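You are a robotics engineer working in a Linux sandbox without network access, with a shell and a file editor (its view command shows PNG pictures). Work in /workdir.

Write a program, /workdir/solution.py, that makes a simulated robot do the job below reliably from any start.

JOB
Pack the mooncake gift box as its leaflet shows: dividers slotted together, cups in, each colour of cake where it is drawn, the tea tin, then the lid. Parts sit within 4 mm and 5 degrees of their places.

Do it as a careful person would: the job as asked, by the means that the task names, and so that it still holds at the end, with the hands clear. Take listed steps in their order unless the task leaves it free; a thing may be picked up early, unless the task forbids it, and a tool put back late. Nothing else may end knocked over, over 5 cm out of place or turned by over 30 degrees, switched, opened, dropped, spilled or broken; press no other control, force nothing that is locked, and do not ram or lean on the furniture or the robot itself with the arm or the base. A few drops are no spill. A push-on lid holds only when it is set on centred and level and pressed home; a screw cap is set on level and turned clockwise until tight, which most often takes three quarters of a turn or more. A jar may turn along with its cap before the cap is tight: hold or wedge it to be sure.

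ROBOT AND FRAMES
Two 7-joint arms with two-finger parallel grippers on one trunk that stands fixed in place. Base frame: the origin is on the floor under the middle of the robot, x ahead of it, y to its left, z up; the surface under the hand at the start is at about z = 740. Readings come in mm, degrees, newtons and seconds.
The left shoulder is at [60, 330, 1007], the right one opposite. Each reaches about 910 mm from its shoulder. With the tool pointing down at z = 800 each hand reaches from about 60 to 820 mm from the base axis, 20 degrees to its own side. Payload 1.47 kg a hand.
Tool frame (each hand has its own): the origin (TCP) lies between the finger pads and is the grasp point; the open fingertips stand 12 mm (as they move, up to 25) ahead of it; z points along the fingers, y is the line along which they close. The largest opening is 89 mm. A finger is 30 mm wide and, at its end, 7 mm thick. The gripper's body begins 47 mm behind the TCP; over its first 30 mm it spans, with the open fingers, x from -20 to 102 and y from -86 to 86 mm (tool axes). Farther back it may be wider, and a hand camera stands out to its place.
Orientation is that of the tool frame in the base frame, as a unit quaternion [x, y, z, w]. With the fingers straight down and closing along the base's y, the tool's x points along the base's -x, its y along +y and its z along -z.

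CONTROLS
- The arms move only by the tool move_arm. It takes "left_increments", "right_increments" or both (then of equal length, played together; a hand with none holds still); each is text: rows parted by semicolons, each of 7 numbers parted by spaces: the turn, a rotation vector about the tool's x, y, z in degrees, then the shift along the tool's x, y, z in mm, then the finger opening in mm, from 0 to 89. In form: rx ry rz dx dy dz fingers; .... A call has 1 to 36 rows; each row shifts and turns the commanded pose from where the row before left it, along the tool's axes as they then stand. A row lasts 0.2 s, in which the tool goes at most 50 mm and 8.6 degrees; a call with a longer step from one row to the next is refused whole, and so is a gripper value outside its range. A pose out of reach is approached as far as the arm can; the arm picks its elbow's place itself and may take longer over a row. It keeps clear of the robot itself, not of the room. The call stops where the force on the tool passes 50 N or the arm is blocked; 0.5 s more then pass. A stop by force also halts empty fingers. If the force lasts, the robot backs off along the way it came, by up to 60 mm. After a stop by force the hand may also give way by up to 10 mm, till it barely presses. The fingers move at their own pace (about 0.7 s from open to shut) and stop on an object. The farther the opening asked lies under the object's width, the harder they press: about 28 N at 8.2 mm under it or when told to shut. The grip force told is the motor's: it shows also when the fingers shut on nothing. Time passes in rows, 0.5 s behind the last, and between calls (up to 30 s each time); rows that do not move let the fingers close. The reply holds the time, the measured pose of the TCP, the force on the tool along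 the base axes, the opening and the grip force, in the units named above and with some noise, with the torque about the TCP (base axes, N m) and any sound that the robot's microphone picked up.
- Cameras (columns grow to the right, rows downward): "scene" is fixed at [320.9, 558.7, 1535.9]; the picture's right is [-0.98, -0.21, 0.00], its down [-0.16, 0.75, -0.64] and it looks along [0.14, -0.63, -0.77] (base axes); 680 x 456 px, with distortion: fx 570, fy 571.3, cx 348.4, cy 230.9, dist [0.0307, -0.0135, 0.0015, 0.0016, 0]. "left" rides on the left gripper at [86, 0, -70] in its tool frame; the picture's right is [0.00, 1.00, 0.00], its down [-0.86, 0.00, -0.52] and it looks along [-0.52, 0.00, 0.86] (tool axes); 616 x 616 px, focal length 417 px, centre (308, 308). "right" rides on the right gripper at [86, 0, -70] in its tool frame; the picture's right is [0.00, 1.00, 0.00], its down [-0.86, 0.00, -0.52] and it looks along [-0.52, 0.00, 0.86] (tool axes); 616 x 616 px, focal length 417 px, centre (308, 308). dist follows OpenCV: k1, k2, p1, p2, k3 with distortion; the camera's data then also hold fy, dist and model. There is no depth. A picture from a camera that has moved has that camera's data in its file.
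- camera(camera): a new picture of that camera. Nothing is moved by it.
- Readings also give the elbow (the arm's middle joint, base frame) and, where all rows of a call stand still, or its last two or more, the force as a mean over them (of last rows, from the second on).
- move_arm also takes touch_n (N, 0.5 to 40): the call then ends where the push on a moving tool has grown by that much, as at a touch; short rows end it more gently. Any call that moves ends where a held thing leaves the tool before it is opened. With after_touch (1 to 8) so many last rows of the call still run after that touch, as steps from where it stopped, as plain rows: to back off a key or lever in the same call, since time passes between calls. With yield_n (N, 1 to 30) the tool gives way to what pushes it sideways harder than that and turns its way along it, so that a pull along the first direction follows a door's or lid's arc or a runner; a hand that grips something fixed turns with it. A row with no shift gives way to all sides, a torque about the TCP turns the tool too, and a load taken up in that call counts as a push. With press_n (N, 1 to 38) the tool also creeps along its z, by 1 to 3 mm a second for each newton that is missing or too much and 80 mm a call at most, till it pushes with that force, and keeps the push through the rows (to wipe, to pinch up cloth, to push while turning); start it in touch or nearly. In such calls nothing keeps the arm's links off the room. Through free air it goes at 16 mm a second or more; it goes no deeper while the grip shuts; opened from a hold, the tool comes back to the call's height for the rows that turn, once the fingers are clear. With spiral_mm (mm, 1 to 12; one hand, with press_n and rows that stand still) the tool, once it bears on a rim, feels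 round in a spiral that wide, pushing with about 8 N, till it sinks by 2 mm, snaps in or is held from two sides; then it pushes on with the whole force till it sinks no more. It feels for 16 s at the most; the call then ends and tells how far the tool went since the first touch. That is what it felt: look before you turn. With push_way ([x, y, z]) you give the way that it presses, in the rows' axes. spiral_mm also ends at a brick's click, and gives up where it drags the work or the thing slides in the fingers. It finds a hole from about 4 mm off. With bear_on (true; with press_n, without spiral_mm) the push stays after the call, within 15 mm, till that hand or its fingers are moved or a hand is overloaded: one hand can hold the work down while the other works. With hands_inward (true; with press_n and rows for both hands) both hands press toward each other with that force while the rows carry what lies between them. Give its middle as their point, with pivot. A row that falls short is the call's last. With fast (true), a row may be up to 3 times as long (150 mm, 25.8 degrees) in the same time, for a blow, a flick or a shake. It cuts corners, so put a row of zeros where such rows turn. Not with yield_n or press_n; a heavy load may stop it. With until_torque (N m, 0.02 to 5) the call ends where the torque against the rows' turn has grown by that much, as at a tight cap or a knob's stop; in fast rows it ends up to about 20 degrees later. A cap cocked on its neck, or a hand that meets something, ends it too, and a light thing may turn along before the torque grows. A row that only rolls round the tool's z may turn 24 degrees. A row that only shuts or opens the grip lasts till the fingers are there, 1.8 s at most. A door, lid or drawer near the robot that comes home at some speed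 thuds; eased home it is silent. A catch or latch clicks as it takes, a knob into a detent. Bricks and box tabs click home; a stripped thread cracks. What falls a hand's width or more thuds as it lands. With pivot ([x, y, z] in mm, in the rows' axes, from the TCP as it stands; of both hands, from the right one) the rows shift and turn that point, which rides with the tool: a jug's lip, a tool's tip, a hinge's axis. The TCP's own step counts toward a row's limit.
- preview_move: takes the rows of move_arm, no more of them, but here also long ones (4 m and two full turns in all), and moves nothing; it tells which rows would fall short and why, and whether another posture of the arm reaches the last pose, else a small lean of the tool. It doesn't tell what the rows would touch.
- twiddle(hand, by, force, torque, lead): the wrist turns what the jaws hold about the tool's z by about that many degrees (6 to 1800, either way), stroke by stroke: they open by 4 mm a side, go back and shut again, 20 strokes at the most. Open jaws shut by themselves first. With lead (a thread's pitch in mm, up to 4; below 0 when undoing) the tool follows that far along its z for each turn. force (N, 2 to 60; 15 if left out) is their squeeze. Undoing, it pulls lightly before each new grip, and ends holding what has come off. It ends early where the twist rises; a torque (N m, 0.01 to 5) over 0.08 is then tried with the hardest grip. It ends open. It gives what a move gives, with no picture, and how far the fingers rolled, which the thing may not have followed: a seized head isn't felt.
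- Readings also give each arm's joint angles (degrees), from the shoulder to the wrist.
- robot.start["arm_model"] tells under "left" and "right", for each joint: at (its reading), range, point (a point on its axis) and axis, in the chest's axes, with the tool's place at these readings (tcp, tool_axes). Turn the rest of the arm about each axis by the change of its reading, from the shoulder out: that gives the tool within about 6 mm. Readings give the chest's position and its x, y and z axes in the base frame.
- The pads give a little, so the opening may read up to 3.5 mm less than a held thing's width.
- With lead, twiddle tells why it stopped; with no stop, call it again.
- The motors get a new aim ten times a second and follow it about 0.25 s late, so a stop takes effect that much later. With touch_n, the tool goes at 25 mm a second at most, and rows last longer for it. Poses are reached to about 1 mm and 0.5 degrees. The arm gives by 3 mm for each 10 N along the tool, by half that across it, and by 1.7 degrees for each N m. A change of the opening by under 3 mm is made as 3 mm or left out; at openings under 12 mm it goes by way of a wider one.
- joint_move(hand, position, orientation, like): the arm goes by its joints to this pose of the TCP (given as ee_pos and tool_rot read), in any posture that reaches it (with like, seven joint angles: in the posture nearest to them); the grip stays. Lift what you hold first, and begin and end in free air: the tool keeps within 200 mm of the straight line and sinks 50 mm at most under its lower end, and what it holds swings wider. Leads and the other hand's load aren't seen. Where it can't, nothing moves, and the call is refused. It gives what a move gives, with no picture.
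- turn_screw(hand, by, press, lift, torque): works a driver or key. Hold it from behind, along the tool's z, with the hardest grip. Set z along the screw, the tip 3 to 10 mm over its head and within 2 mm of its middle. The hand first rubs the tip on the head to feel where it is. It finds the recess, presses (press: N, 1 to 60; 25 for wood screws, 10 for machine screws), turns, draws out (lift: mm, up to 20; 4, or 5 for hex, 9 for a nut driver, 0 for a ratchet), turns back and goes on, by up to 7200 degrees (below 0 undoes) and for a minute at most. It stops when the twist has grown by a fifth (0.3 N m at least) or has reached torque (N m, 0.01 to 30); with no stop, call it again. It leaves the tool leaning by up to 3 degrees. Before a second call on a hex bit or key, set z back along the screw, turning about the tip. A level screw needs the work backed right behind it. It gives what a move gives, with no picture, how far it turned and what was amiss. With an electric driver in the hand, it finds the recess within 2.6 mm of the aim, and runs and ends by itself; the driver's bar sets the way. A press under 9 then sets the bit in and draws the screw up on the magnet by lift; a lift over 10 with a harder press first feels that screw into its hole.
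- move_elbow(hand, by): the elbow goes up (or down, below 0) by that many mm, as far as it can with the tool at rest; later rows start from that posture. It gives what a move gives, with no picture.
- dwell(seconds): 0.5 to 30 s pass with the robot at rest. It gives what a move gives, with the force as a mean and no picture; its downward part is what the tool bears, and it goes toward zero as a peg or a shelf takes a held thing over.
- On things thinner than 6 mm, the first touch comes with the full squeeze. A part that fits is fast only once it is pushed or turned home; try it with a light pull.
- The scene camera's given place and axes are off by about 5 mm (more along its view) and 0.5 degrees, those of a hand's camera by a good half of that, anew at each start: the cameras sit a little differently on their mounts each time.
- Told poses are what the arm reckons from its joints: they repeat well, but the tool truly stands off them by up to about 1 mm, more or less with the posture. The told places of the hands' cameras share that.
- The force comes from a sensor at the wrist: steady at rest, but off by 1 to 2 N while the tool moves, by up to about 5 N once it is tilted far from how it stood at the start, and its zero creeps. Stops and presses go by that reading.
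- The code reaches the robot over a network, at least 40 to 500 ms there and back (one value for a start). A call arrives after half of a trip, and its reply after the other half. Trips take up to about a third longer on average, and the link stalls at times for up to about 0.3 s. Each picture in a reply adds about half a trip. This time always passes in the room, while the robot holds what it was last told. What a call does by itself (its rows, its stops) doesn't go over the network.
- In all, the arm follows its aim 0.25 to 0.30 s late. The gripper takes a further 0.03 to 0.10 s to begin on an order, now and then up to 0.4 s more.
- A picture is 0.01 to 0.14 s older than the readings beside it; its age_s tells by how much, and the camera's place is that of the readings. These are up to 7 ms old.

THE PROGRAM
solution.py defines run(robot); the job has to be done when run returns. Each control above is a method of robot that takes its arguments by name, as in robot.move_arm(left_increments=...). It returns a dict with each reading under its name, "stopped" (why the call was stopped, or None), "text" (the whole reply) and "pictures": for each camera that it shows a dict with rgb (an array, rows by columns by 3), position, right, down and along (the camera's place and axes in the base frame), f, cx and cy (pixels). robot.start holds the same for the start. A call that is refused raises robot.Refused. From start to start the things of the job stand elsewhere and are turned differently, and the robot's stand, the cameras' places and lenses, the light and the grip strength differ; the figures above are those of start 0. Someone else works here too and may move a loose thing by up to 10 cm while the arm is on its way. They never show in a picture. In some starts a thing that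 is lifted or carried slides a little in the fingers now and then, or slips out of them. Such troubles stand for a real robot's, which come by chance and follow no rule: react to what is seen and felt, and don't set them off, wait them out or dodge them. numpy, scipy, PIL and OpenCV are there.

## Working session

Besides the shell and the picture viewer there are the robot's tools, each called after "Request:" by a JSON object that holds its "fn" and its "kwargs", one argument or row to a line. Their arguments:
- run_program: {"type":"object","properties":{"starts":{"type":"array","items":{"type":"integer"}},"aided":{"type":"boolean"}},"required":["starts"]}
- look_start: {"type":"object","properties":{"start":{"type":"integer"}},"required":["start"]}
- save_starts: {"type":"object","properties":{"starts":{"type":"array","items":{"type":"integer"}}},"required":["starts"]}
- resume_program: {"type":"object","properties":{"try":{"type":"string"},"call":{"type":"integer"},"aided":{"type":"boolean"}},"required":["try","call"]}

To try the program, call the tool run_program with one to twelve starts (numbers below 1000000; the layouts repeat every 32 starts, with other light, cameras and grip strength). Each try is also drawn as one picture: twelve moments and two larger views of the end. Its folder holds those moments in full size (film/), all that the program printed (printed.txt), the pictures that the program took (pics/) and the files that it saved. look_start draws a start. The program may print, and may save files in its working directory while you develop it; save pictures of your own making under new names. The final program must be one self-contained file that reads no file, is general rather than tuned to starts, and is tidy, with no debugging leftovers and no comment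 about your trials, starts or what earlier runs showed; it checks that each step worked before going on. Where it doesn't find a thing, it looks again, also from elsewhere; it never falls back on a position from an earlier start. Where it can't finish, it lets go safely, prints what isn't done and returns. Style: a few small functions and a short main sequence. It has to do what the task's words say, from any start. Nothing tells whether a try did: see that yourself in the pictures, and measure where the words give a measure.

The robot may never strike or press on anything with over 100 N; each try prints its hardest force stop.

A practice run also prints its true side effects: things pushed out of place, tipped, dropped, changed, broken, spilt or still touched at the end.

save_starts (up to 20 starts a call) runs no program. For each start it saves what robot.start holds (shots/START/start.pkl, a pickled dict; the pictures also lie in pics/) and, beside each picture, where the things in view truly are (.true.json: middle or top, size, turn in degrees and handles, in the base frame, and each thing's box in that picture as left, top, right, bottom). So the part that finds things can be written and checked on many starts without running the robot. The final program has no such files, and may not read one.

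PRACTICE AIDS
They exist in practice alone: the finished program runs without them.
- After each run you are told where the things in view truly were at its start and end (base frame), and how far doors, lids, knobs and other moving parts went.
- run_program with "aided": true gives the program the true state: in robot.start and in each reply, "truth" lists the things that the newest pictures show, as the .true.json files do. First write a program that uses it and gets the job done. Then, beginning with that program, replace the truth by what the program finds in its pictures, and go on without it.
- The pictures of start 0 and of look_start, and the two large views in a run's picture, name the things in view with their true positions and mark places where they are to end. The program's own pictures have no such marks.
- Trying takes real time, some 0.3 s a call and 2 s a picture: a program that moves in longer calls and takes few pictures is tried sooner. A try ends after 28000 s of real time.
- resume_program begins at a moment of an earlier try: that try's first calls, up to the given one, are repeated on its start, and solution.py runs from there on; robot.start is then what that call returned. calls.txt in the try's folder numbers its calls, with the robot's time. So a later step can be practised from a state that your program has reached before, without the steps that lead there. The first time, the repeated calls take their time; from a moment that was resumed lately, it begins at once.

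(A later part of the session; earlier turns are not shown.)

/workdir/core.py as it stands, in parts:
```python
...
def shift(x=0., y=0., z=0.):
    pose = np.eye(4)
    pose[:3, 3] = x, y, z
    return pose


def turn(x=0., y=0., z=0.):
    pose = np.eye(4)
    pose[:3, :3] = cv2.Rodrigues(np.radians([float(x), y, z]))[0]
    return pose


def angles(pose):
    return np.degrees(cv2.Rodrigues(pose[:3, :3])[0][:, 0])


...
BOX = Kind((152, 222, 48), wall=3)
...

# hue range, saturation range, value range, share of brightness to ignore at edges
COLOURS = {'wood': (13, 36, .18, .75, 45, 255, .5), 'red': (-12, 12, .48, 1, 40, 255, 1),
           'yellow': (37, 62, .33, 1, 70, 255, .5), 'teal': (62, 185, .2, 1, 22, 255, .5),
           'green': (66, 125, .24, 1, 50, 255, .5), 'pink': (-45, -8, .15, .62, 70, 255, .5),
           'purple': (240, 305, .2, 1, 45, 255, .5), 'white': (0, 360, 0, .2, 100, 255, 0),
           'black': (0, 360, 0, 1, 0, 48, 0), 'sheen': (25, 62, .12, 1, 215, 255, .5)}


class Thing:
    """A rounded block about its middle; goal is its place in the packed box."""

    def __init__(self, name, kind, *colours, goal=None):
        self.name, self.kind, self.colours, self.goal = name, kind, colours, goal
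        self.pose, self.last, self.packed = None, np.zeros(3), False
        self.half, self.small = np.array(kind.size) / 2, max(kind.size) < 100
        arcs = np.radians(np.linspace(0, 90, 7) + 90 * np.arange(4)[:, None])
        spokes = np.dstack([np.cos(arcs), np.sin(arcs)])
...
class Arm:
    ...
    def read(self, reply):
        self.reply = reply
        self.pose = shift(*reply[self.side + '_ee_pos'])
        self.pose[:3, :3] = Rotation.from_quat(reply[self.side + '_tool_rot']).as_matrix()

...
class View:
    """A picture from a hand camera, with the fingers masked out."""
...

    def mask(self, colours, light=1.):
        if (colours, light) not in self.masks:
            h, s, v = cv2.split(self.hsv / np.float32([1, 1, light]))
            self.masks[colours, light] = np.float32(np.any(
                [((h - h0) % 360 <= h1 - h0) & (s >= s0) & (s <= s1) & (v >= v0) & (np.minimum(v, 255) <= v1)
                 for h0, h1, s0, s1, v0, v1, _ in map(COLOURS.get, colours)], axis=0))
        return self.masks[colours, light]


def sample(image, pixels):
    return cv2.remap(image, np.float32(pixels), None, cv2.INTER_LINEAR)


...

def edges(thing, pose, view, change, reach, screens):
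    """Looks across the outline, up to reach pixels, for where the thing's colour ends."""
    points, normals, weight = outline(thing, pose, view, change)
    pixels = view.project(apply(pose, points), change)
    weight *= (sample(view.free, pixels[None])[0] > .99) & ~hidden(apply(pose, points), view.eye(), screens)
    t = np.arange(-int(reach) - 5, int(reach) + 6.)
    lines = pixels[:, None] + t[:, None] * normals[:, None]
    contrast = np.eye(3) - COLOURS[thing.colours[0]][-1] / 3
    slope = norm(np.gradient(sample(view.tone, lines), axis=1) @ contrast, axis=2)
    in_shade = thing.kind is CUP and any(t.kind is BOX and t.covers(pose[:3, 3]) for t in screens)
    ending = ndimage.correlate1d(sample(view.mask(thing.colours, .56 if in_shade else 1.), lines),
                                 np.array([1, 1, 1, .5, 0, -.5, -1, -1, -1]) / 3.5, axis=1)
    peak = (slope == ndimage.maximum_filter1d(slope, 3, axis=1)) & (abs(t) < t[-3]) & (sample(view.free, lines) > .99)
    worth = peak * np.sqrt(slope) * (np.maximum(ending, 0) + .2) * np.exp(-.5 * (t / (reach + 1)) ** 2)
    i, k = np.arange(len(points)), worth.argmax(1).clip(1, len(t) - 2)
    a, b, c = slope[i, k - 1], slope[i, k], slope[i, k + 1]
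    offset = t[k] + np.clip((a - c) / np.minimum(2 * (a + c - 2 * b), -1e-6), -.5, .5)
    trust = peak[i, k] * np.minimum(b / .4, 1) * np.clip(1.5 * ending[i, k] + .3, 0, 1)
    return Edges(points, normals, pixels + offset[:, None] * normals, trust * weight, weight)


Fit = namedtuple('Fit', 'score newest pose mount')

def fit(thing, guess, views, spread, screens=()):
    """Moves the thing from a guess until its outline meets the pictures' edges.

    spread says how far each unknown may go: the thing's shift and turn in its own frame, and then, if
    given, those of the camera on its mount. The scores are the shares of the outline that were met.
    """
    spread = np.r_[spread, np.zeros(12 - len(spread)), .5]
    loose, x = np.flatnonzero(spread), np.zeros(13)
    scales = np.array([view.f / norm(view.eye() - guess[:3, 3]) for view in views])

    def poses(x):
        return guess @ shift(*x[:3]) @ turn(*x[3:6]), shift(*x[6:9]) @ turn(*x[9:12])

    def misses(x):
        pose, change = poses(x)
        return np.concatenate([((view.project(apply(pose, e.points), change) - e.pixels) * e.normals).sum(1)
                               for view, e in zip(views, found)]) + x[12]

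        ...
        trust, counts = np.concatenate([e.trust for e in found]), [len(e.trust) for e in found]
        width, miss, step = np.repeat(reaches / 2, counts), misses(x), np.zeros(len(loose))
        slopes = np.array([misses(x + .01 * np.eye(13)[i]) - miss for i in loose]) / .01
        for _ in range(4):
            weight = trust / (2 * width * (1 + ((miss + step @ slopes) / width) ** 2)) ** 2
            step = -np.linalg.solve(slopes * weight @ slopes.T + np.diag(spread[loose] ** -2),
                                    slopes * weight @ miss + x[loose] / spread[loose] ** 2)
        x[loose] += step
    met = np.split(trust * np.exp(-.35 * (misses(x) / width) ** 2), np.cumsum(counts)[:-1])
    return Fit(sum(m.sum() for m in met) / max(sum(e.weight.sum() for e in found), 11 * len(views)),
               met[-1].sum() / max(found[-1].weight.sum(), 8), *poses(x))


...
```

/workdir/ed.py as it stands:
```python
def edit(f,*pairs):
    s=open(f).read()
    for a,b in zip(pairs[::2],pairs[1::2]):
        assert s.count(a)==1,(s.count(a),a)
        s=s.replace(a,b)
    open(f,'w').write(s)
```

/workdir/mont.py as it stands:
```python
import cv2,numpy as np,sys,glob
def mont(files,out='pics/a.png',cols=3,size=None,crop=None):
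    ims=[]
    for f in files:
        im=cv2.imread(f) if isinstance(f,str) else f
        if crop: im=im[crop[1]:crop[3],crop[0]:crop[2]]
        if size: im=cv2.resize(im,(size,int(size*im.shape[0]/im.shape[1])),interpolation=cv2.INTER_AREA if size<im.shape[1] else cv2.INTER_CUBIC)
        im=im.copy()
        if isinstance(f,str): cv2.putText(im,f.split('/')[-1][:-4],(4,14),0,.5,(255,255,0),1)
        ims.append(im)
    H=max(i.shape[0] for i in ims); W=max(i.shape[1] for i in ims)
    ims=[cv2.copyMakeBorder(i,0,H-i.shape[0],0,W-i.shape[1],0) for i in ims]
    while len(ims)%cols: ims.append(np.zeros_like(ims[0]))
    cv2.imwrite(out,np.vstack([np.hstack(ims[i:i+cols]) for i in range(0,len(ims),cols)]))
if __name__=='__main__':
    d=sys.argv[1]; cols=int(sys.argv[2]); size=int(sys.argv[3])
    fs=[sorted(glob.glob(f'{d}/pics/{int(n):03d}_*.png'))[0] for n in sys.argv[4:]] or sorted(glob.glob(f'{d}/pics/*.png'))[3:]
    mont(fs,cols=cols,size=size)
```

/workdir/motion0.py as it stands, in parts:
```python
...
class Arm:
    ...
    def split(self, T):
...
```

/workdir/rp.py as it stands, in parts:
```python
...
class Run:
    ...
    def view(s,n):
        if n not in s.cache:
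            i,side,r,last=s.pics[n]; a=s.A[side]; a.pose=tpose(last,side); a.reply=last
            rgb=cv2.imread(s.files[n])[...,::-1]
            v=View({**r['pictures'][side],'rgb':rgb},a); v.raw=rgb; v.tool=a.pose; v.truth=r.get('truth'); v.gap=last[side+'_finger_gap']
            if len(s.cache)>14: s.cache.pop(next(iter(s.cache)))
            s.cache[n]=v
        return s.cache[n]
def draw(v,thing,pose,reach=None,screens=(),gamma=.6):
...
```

View /workdir/pics/a.png

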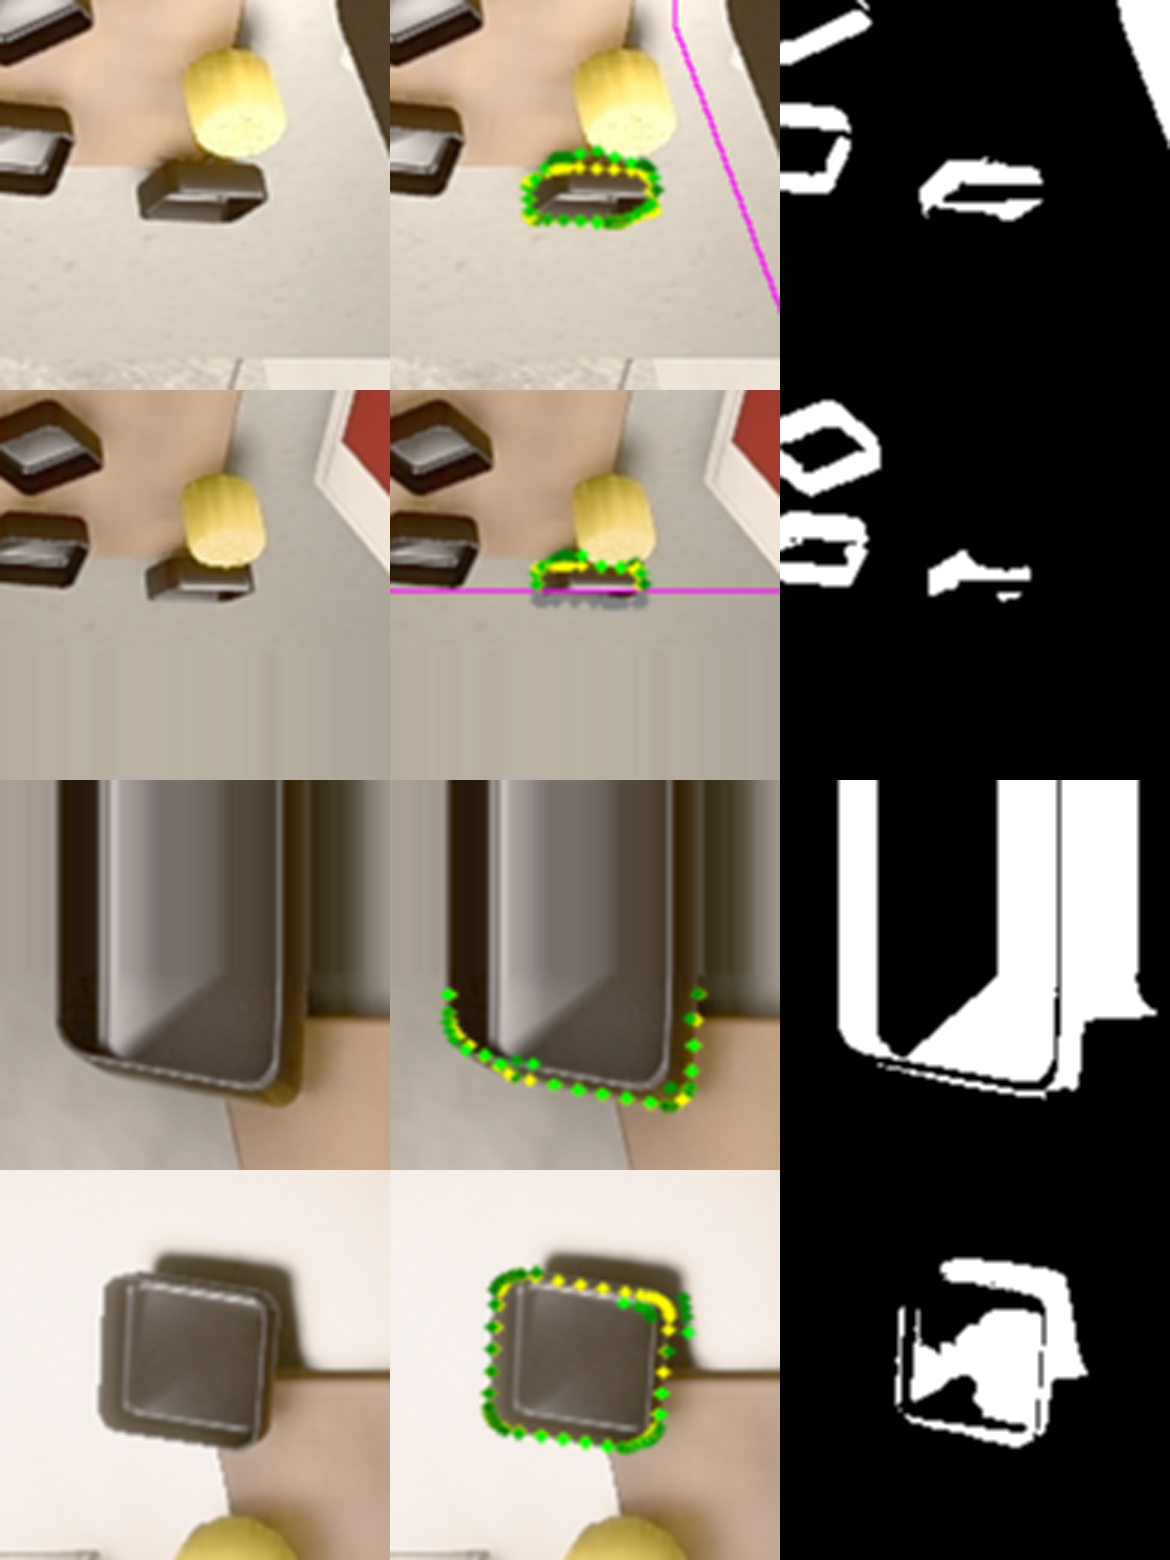

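```bash
cd /workdir && for v in 62 78; do cat > var$v.py <<EOF
COLOURS['black']=(0,360,0,1,0,$v,0)
_m=View.mask
View.mask=lambda s,c,l=1.:_m(s,c,1. if l==1 else 27/$v)
EOF
(python3 b3.py var$v.py 'cup' 011_start0 011_start1 011_start2 011_start11; python3 b4.py var$v.py 011_start1 009_start23 011_start2 011_start0 011_start11 009_start4 009_start5 009_start6 009_start13) > o$v.txt 2>&1 & done; wait; cat o62.txt o78.txt
```

```text
cake cup in            n= 29 xy 0.84/1.8 z +0.0/0.0 tilt 0.0/0 yaw 0.8 score 0.82/0.73 newest 0.68 011_start0:67 011_start11:64
cake cup lean          n=  1 xy 1.81/1.8 z +2.8/2.8 tilt 1.5/2 yaw 0.7 score 0.66/0.66 newest 0.49 011_start11:61 011_start11:61
cake cup out           n= 24 xy 0.68/1.6 z +0.0/0.0 tilt 0.0/0 yaw 0.8 score 0.68/0.55 newest 0.54 011_start1:34 011_start0:42
011_start1 20 white cake [ 0.1 -0.3  0.5] s0.43 k0 tt0
009_start23 20 
011_start2 20 white cake [2.   0.41 0.5 ] s0.42 k0 tt0
011_start0 20 
011_start11 20 
009_start4 20 cup/purple cake [-2.84 -2.88  0.  ] s0.59 k0 tt0
009_start5 20 long divider [ 0.25 -1.01  0.  ] s0.84 k1 tt0
009_start6 20 
009_start13 20 
cake cup in            n= 29 xy 0.84/1.8 z +0.0/0.0 tilt 0.0/0 yaw 0.8 score 0.82/0.73 newest 0.68 011_start0:67 011_start11:64
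cake cup lean          n=  1 xy 1.86/1.9 z +2.9/2.9 tilt 1.6/2 yaw 0.8 score 0.65/0.65 newest 0.47 011_start11:61 011_start11:61
cake cup out           n= 24 xy 1.00/2.7 z +1.2/7.6 tilt 2.0/19 yaw 1.7 score 0.55/0.45 newest 0.36 011_start0:48 011_start11:56
011_start1 20 white cake [ 0.1 -0.3  0.5] s0.43 k0 tt0
009_start23 21 
011_start2 20 white cake [2.   0.41 0.5 ] s0.42 k0 tt0
011_start0 20 
011_start11 20 cup/purple cake [-4.65 35.13  7.4 ] s0.38 k3 tt20
009_start4 20 cup/purple cake [-3.02 -3.16  0.  ] s0.53 k0 tt0
009_start5 20 long divider [ 0.25 -1.01  0.  ] s0.84 k1 tt0
009_start6 20 
009_start13 20 
```

```bash
cd /workdir && cat > varA.py <<EOF
COLOURS['black']=(0,360,0,1,0,55,0)
_m=View.mask
View.mask=lambda s,c,l=1.:_m(s,c,1. if l==1 else 27/55)
EOF
cat > varB.py <<EOF
_m=View.mask
View.mask=lambda s,c,*l:_m(s,c,*(l or [1.35 if c==('black',) else 1.]))
EOF
for v in A B; do (python3 b3.py var$v.py 'cup' 011_start0 011_start1 011_start2 011_start11; python3 b4.py var$v.py 011_start1 009_start23 011_start11 009_start4 ) > o$v.txt 2>&1 & done; wait; cat oA.txt oB.txt
```

```text
cake cup in            n= 29 xy 0.84/1.8 z +0.0/0.0 tilt 0.0/0 yaw 0.8 score 0.82/0.73 newest 0.68 011_start0:67 011_start11:64
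cake cup lean          n=  1 xy 1.80/1.8 z +2.8/2.8 tilt 1.6/2 yaw 0.7 score 0.67/0.67 newest 0.52 011_start11:61 011_start11:61
cake cup out           n= 24 xy 0.69/1.6 z +0.0/0.0 tilt 0.0/0 yaw 0.9 score 0.74/0.62 newest 0.60 011_start1:34 011_start0:64
011_start1 20 cup/purple cake MISSING [np.float64(0.31), np.float64(0.34), np.float64(0.26), np.float64(0.28), np.float64(0.24)]; white cake [ 0.1 -0.3  0.5] s0.43 k0 tt0
009_start23 21 cup/purple cake MISSING [np.float64(0.33), np.float64(0.28), np.float64(0.25), np.float64(0.2), np.float64(0.26)]
011_start11 21 cup/purple cake [0.21 0.27 4.02] s0.60 k0 tt20
009_start4 21 
cake cup in            n= 29 xy 0.84/1.8 z +0.0/0.0 tilt 0.0/0 yaw 0.7 score 0.82/0.73 newest 0.68 011_start0:67 011_start11:64
cake cup lean          n=  1 xy 1.37/1.4 z +1.7/1.7 tilt 3.6/4 yaw 1.2 score 0.67/0.67 newest 0.61 011_start11:61 011_start11:61
cake cup out           n= 24 xy 0.72/1.6 z +0.0/0.0 tilt 0.0/0 yaw 0.6 score 0.79/0.67 newest 0.66 011_start1:34 011_start1:40
011_start1 20 white cake [ 0.1 -0.3  0.5] s0.43 k0 tt0
009_start23 21 
011_start11 21 cup/purple cake [-7.77 -4.    2.  ] s0.37 k0 tt20
009_start4 21 
```

```bash
cd /workdir && for v in A B; do cat > var$v.py <<EOF
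_m=View.mask
HI,W,L={'A':(74,30,.46),'B':(84,50,.46)}['$v']
def mask(s,c,l=1.):
    if c!=('black',): return _m(s,c)
    if (c,l) not in s.masks: s.masks[c,l]=np.clip((HI-s.hsv[...,2]/(1 if l==1 else L))/W,0,1)
    return s.masks[c,l]
View.mask=mask
EOF
(python3 b3.py var$v.py 'cup' 011_start0 011_start1 011_start2 011_start11; python3 b4.py var$v.py 011_start1 009_start23 011_start11 009_start4 ) > o$v.txt 2>&1 & done; wait; cat oA.txt oB.txt
```

```text
cake cup in            n= 29 xy 0.84/1.8 z +0.0/0.0 tilt 0.0/0 yaw 0.8 score 0.83/0.76 newest 0.71 011_start0:67 011_start11:48
cake cup lean          n=  1 xy 1.81/1.8 z +2.8/2.8 tilt 1.6/2 yaw 0.7 score 0.68/0.68 newest 0.51 011_start11:61 011_start11:61
cake cup out           n= 24 xy 0.68/1.6 z +0.0/0.0 tilt 0.0/0 yaw 0.7 score 0.74/0.63 newest 0.62 011_start1:34 011_start0:64
011_start1 20 white cake [ 0.1 -0.3  0.5] s0.43 k0 tt0
009_start23 18 cup/purple cake [-0.39 -1.53  2.  ] s0.50 k0 tt16
011_start11 18 
009_start4 19 
cake cup in            n= 29 xy 0.84/1.8 z +0.0/0.0 tilt 0.0/0 yaw 0.8 score 0.84/0.77 newest 0.73 011_start0:67 011_start11:48
cake cup lean          n=  1 xy 1.81/1.8 z +2.8/2.8 tilt 1.6/2 yaw 0.7 score 0.69/0.69 newest 0.53 011_start11:61 011_start11:61
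cake cup out           n= 24 xy 0.68/1.6 z +0.0/0.0 tilt 0.0/0 yaw 0.7 score 0.77/0.67 newest 0.64 011_start1:34 011_start1:40
011_start1 21 white cake [ 0.1 -0.3  0.5] s0.43 k0 tt0
009_start23 18 
011_start11 18 
009_start4 19 
```

```bash
cd /workdir && cat > e2.py <<'EOF'
from ed import edit
import re
s=open('core.py').read()
a=s.index("# hue range, saturation"); b=s.index("class Thing:")
s=s[:a]+'''# hue range, saturation range, value range, share of brightness to ignore at edges
COLOURS = {'wood': (13, 36, .18, .75, 45, 999, .5), 'red': (-12, 12, .48, 1, 40, 999, 1),
           'yellow': (37, 62, .33, 1, 70, 999, .5), 'teal': (62, 185, .2, 1, 22, 999, .5),
           'green': (66, 125, .24, 1, 50, 999, .5), 'pink': (-45, -8, .15, .62, 70, 999, .5),
           'purple': (240, 305, .2, 1, 45, 999, .5), 'white': (0, 360, 0, .2, 100, 999, 0),
           'black': (0, 360, 0, 1, 0, 84, 0), 'sheen': (25, 62, .12, 1, 215, 999, .5)}


'''+s[b:]
a=s.index("    def mask(self"); b=s.index("def sample(")
s=s[:a]+'''    def mask(self, colours, light=1.):
        """How well each pixel has one of the colours, if it gets this share of the light."""
        if (colours, light) not in self.masks:
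            h, s, v = cv2.split(self.hsv / np.float32([1, 1, light]))
            self.masks[colours, light] = np.max(
                [(((h - h0) % 360 <= h1 - h0) & (s >= s0) & (s <= s1) & (v >= v0)) * np.clip((v1 - v) / 50, 0, 1)
                 for h0, h1, s0, s1, v0, v1, _ in map(COLOURS.get, colours)], axis=0)
        return self.masks[colours, light]


'''+s[b:]
open('core.py','w').write(s)
edit('core.py',".56 if in_shade",".46 if in_shade",
"Fit = namedtuple('Fit', 'score newest pose mount')","Fit = namedtuple('Fit', 'score newest weakest pose mount')",
"""    met = np.split(trust * np.exp(-.35 * (misses(x) / width) ** 2), np.cumsum(counts)[:-1])
    return Fit(sum(m.sum() for m in met) / max(sum(e.weight.sum() for e in found), 11 * len(views)),
               met[-1].sum() / max(found[-1].weight.sum(), 8), *poses(x))
""","""    met, seen = trust * np.exp(-.35 * (misses(x) / width) ** 2), np.concatenate([e.weight for e in found])
    newest = np.arange(len(met)) >= sum(counts[:-1])
    sides = np.argmax(abs(np.vstack([e.points[:, :2] for e in found])) / thing.half[:2], axis=1)
    return Fit(met.sum() / max(seen.sum(), 11 * len(views)), met[newest].sum() / max(seen[newest].sum(), 8),
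               min((met[sides == k].sum() + 1) / (seen[sides == k].sum() + 2) for k in (0, 1)), *poses(x))
""",
"""    given, those of the camera on its mount. The scores are the shares of the outline that were met.
""","""    given, those of the camera on its mount. The scores are the shares of the outline that were met: in
    all, in the newest picture, and on the worse of the two pairs of sides.
""")
EOF
python3 e2.py; cat > b2.py <<'EOF'
"""Box tracking at hover."""
from rp import *
if sys.argv[1].endswith('.py'): exec(open(sys.argv.pop(1)).read())
out={}
for name in sys.argv[1:]:
    R=Run(name)
    for m in re.finditer(r'p(\d+) \d+s\]   held (?!lid)',R.log):
        v=R.view(int(m[1])); t=[t for t in v.truth if t['name']=='mooncake box']
        if not t: continue
        P=shift(*t[0]['centre'])@turn(z=t[0]['yaw']+90); b=Thing('b',BOX,'red')
        for r in (1,4,7,12,25,60):
            for d in ((r,0),(0,r),(-r,0),(0,-r)):
                f=fit(b,P@shift(*d),[v],(1,1,0,0,0,.4)); out.setdefault(r,[]).append([norm((f.pose-P)[:2,3]),f.score,f.weakest])
np.set_printoptions(precision=2)
for k,a in out.items():
    a=np.array(a); ok=a[:,0]<2.5; print(k,len(a),'close',ok.sum(),'err',np.percentile(a[:,0],[50,90,100]))
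    for nm,z in (('good',a[ok]),('bad',a[~ok])):
        if len(z): print('    ',nm,'score',np.percentile(z[:,1],[0,5,50,95,100]),'weakest',np.percentile(z[:,2],[0,5,50,75,95,100]))
EOF
python3 b2.py 011_start0 011_start1 011_start2 011_start11
```

```text
1 232 close 232 err [0.83 1.4  1.86]
     good score [0.2  0.28 0.69 0.89 0.98] weakest [0.05 0.17 0.53 0.63 0.83 0.94]
4 232 close 1 err [3.99 4.18 4.43]
     good score [0.72 0.72 0.72 0.72 0.72] weakest [0.56 0.56 0.56 0.56 0.56 0.56]
     bad score [0.03 0.11 0.38 0.61 0.68] weakest [0.04 0.05 0.1  0.17 0.27 0.42]
7 232 close 0 err [7.02 7.15 8.17]
     bad score [0.03 0.11 0.35 0.6  0.65] weakest [0.04 0.05 0.08 0.12 0.21 0.54]
12 232 close 0 err [12.01 12.09 12.61]
     bad score [0.01 0.1  0.34 0.59 0.83] weakest [0.04 0.05 0.08 0.1  0.24 0.5 ]
25 232 close 0 err [25.01 25.06 25.16]
     bad score [0.01 0.07 0.3  0.54 0.78] weakest [0.04 0.05 0.08 0.1  0.15 0.5 ]
60 232 close 0 err [60.   60.05 60.17]
     bad score [0.02 0.05 0.27 0.51 0.74] weakest [0.04 0.06 0.08 0.1  0.12 0.17]
```

```bash
cd /workdir && python3 - <<'EOF'
from ed import edit
edit('core.py',"""    t = np.arange(-int(reach) - 5""","""    if thing.kind is BOX:  # its glossy walls mirror the board, so only the rim counts
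        weight *= points[:, 2] > thing.half[2] - 1
    t = np.arange(-int(reach) - 5""")
EOF
sed 's/(1,1,0,0,0,.4)/(10,10,0,0,0,5)/' b2.py > b2a.py;  sed 's/(1,1,0,0,0,.4)/(4,4,0,0,0,1)/' b2.py > b2b.py
python3 b2a.py 011_start0 011_start1 011_start2 011_start11 > oA.txt & python3 b2b.py 011_start0 011_start1 011_start2 011_start11 > oB.txt; wait; cat oA.txt oB.txt
```

```text
1 232 close 214 err [1.32 2.27 3.11]
     good score [0.47 0.56 0.74 1.   1.  ] weakest [0.12 0.34 0.61 0.66 0.76 0.86]
     bad score [0.58 0.58 0.66 0.84 0.84] weakest [0.48 0.5  0.59 0.77 0.8  0.8 ]
4 232 close 198 err [1.34 2.89 5.71]
     good score [0.51 0.56 0.74 1.   1.  ] weakest [0.24 0.34 0.62 0.66 0.76 0.86]
     bad score [0.4  0.48 0.66 0.89 1.  ] weakest [0.1  0.3  0.5  0.62 0.8  0.8 ]
7 232 close 166 err [ 1.6   7.03 10.46]
     good score [0.37 0.55 0.73 1.   1.  ] weakest [0.25 0.33 0.62 0.65 0.72 0.86]
     bad score [0.34 0.38 0.64 0.93 1.  ] weakest [0.05 0.1  0.36 0.5  0.79 0.8 ]
12 232 close 50 err [11.43 13.18 16.76]
     good score [0.55 0.57 0.75 1.   1.  ] weakest [0.25 0.33 0.64 0.67 0.71 0.75]
     bad score [0.02 0.16 0.44 0.84 1.  ] weakest [0.06 0.08 0.16 0.29 0.59 0.8 ]
25 232 close 0 err [25.01 26.38 29.28]
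     bad score [0.02 0.05 0.34 0.75 1.  ] weakest [0.05 0.06 0.11 0.15 0.5  0.5 ]
60 232 close 0 err [60.   60.96 63.86]
     bad score [0.   0.02 0.34 0.73 0.94] weakest [0.05 0.07 0.11 0.18 0.5  0.5 ]
1 232 close 218 err [1.22 2.09 2.87]
     good score [0.43 0.54 0.74 1.   1.  ] weakest [0.25 0.34 0.61 0.65 0.75 0.86]
     bad score [0.54 0.54 0.83 0.85 0.85] weakest [0.5  0.5  0.77 0.79 0.8  0.8 ]
4 232 close 153 err [1.57 4.05 5.25]
     good score [0.26 0.5  0.74 0.99 1.  ] weakest [0.25 0.34 0.62 0.65 0.78 0.86]
     bad score [0.28 0.35 0.52 0.94 0.99] weakest [0.08 0.1  0.35 0.5  0.77 0.8 ]
7 232 close 56 err [6.9  7.22 8.17]
     good score [0.49 0.54 0.75 0.99 0.99] weakest [0.31 0.35 0.62 0.66 0.82 0.86]
     bad score [0.05 0.08 0.45 0.86 0.99] weakest [0.06 0.08 0.15 0.28 0.5  0.8 ]
12 232 close 0 err [12.05 12.45 13.23]
     bad score [0.02 0.05 0.39 0.79 0.99] weakest [0.05 0.07 0.12 0.17 0.5  0.5 ]
25 232 close 0 err [25.01 25.38 26.5 ]
     bad score [0.01 0.03 0.33 0.78 0.99] weakest [0.05 0.06 0.1  0.14 0.5  0.5 ]
60 232 close 0 err [60.   60.35 61.31]
     bad score [0.   0.02 0.33 0.72 0.94] weakest [0.05 0.07 0.11 0.17 0.5  0.5 ]
```

```bash
cd /workdir && cat > b5.py <<'EOF'
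"""Box from the calibration views, singly and together."""
from rp import *
import rp
if sys.argv[1]=='full':
    src=open('core.py').read(); a=src.index('def edges'); b=src.index('Fit = '); exec(src[a:b].replace('if thing.kind is BOX:','if False:'),rp.__dict__)
one=[];three=[];sv=[]
for name in sys.argv[2:]:
    R=Run(name); t=[t for n in (7,8,9) for t in R.pics[n][2]['truth'] if t['name']=='mooncake box'][0]
    P=shift(*t['centre'])@turn(z=t['yaw']+90); b=Thing('b',BOX,'red')
    for ns in ((7,8,9),(10,11,12)):
        f3=rp.fit(b,P@shift(2,-2),[R.view(n) for n in ns],(10,10,0,0,0,5)); three.append([*(f3.pose-P)[:2,3],angles(inv(P)@f3.pose)[2],f3.score,f3.weakest])
        for n in ns:
            f=rp.fit(b,P@shift(-2,2),[R.view(n)],(10,10,0,0,0,5)); one.append([*(f.pose-f3.pose)[:2,3],angles(inv(f3.pose)@f.pose)[2],f.score,f.weakest])
    f=rp.fit(b,P@shift(2,2),[R.view(n) for n in (3,4,5,6)],(10,10,0,0,0,5)); sv.append([*(f.pose-P)[:2,3],angles(inv(P)@f.pose)[2],f.score,f.weakest])
np.set_printoptions(precision=2)
for k,a in (('one',one),('three',three),('survey',sv)):
    a=np.array(a); print(sys.argv[1],k,len(a),'mean',a[:,:3].mean(0),'rms',np.sqrt((a[:,:3]**2).mean(0)),'max',abs(a[:,:3]).max(0),'min scores',a[:,3:].min(0))
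EOF
R="010_start0 010_start1 010_start11 010_start2 011_start0 011_start1 011_start2 011_start11"
python3 b5.py full $R > oA.txt 2>&1 & python3 b5.py rim $R > oB.txt 2>&1; wait; cat oA.txt oB.txt
```

```text
Traceback (most recent call last):
  File "/workdir/b5.py", line 8, in <module>
    R=Run(name); t=[t for n in (7,8,9) for t in R.pics[n][2]['truth'] if t['name']=='mooncake box'][0]
  File "/workdir/rp.py", line 20, in __init__
    for n in ns: s.view(n)
                 ~~~~~~^^^
  File "/workdir/rp.py", line 31, in view
    i,side,r,last=s.pics[n]; a=s.A[side]; a.pose=tpose(last,side); a.reply=last
                  ~~~~~~^^^
KeyError: 3
Traceback (most recent call last):
  File "/workdir/b5.py", line 8, in <module>
    R=Run(name); t=[t for n in (7,8,9) for t in R.pics[n][2]['truth'] if t['name']=='mooncake box'][0]
  File "/workdir/rp.py", line 20, in __init__
    for n in ns: s.view(n)
                 ~~~~~~^^^
  File "/workdir/rp.py", line 31, in view
    i,side,r,last=s.pics[n]; a=s.A[side]; a.pose=tpose(last,side); a.reply=last
                  ~~~~~~^^^
KeyError: 3
```

```bash
cd /workdir && R="011_start0 011_start1 011_start2 011_start11"
python3 b5.py full $R > oA.txt 2>&1 & python3 b5.py rim $R > oB.txt 2>&1; wait; cat oA.txt oB.txt
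python3 - <<'EOF'
from rp import *
R=Run('011_start2'); t=[t for n in (7,8,9) for t in R.pics[n][2]['truth'] if t['name']=='mooncake box'][0]
P=shift(*t['centre'])@turn(z=t['yaw']+90); b=Thing('b',BOX,'red')
mont([draw(R.view(n),b,P,4) for n in (7,8,9,10,11,12)],cols=3,size=440)
EOF
```

```text
full one 24 mean [0.03 0.32 0.  ] rms [0.15 1.46 0.07] max [0.31 7.09 0.22] min scores [0.64 0.45]
full three 8 mean [-0.12 -0.33 -0.2 ] rms [0.73 0.54 0.46] max [1.02 1.04 0.75] min scores [0.8  0.67]
full survey 4 mean [ 0.31 -0.15  0.06] rms [1.26 0.68 0.32] max [1.46 1.19 0.41] min scores [0.63 0.38]
rim one 24 mean [ 0.03  0.08 -0.01] rms [0.37 0.43 0.11] max [1.05 1.08 0.31] min scores [0.84 0.66]
rim three 8 mean [-0.05 -0.18 -0.19] rms [0.72 0.52 0.45] max [1.07 1.03 0.74] min scores [0.85 0.8 ]
rim survey 4 mean [0.49 2.45 0.08] rms [1.1  3.67 0.25] max [1.6  5.41 0.33] min scores [0.65 0.46]
```

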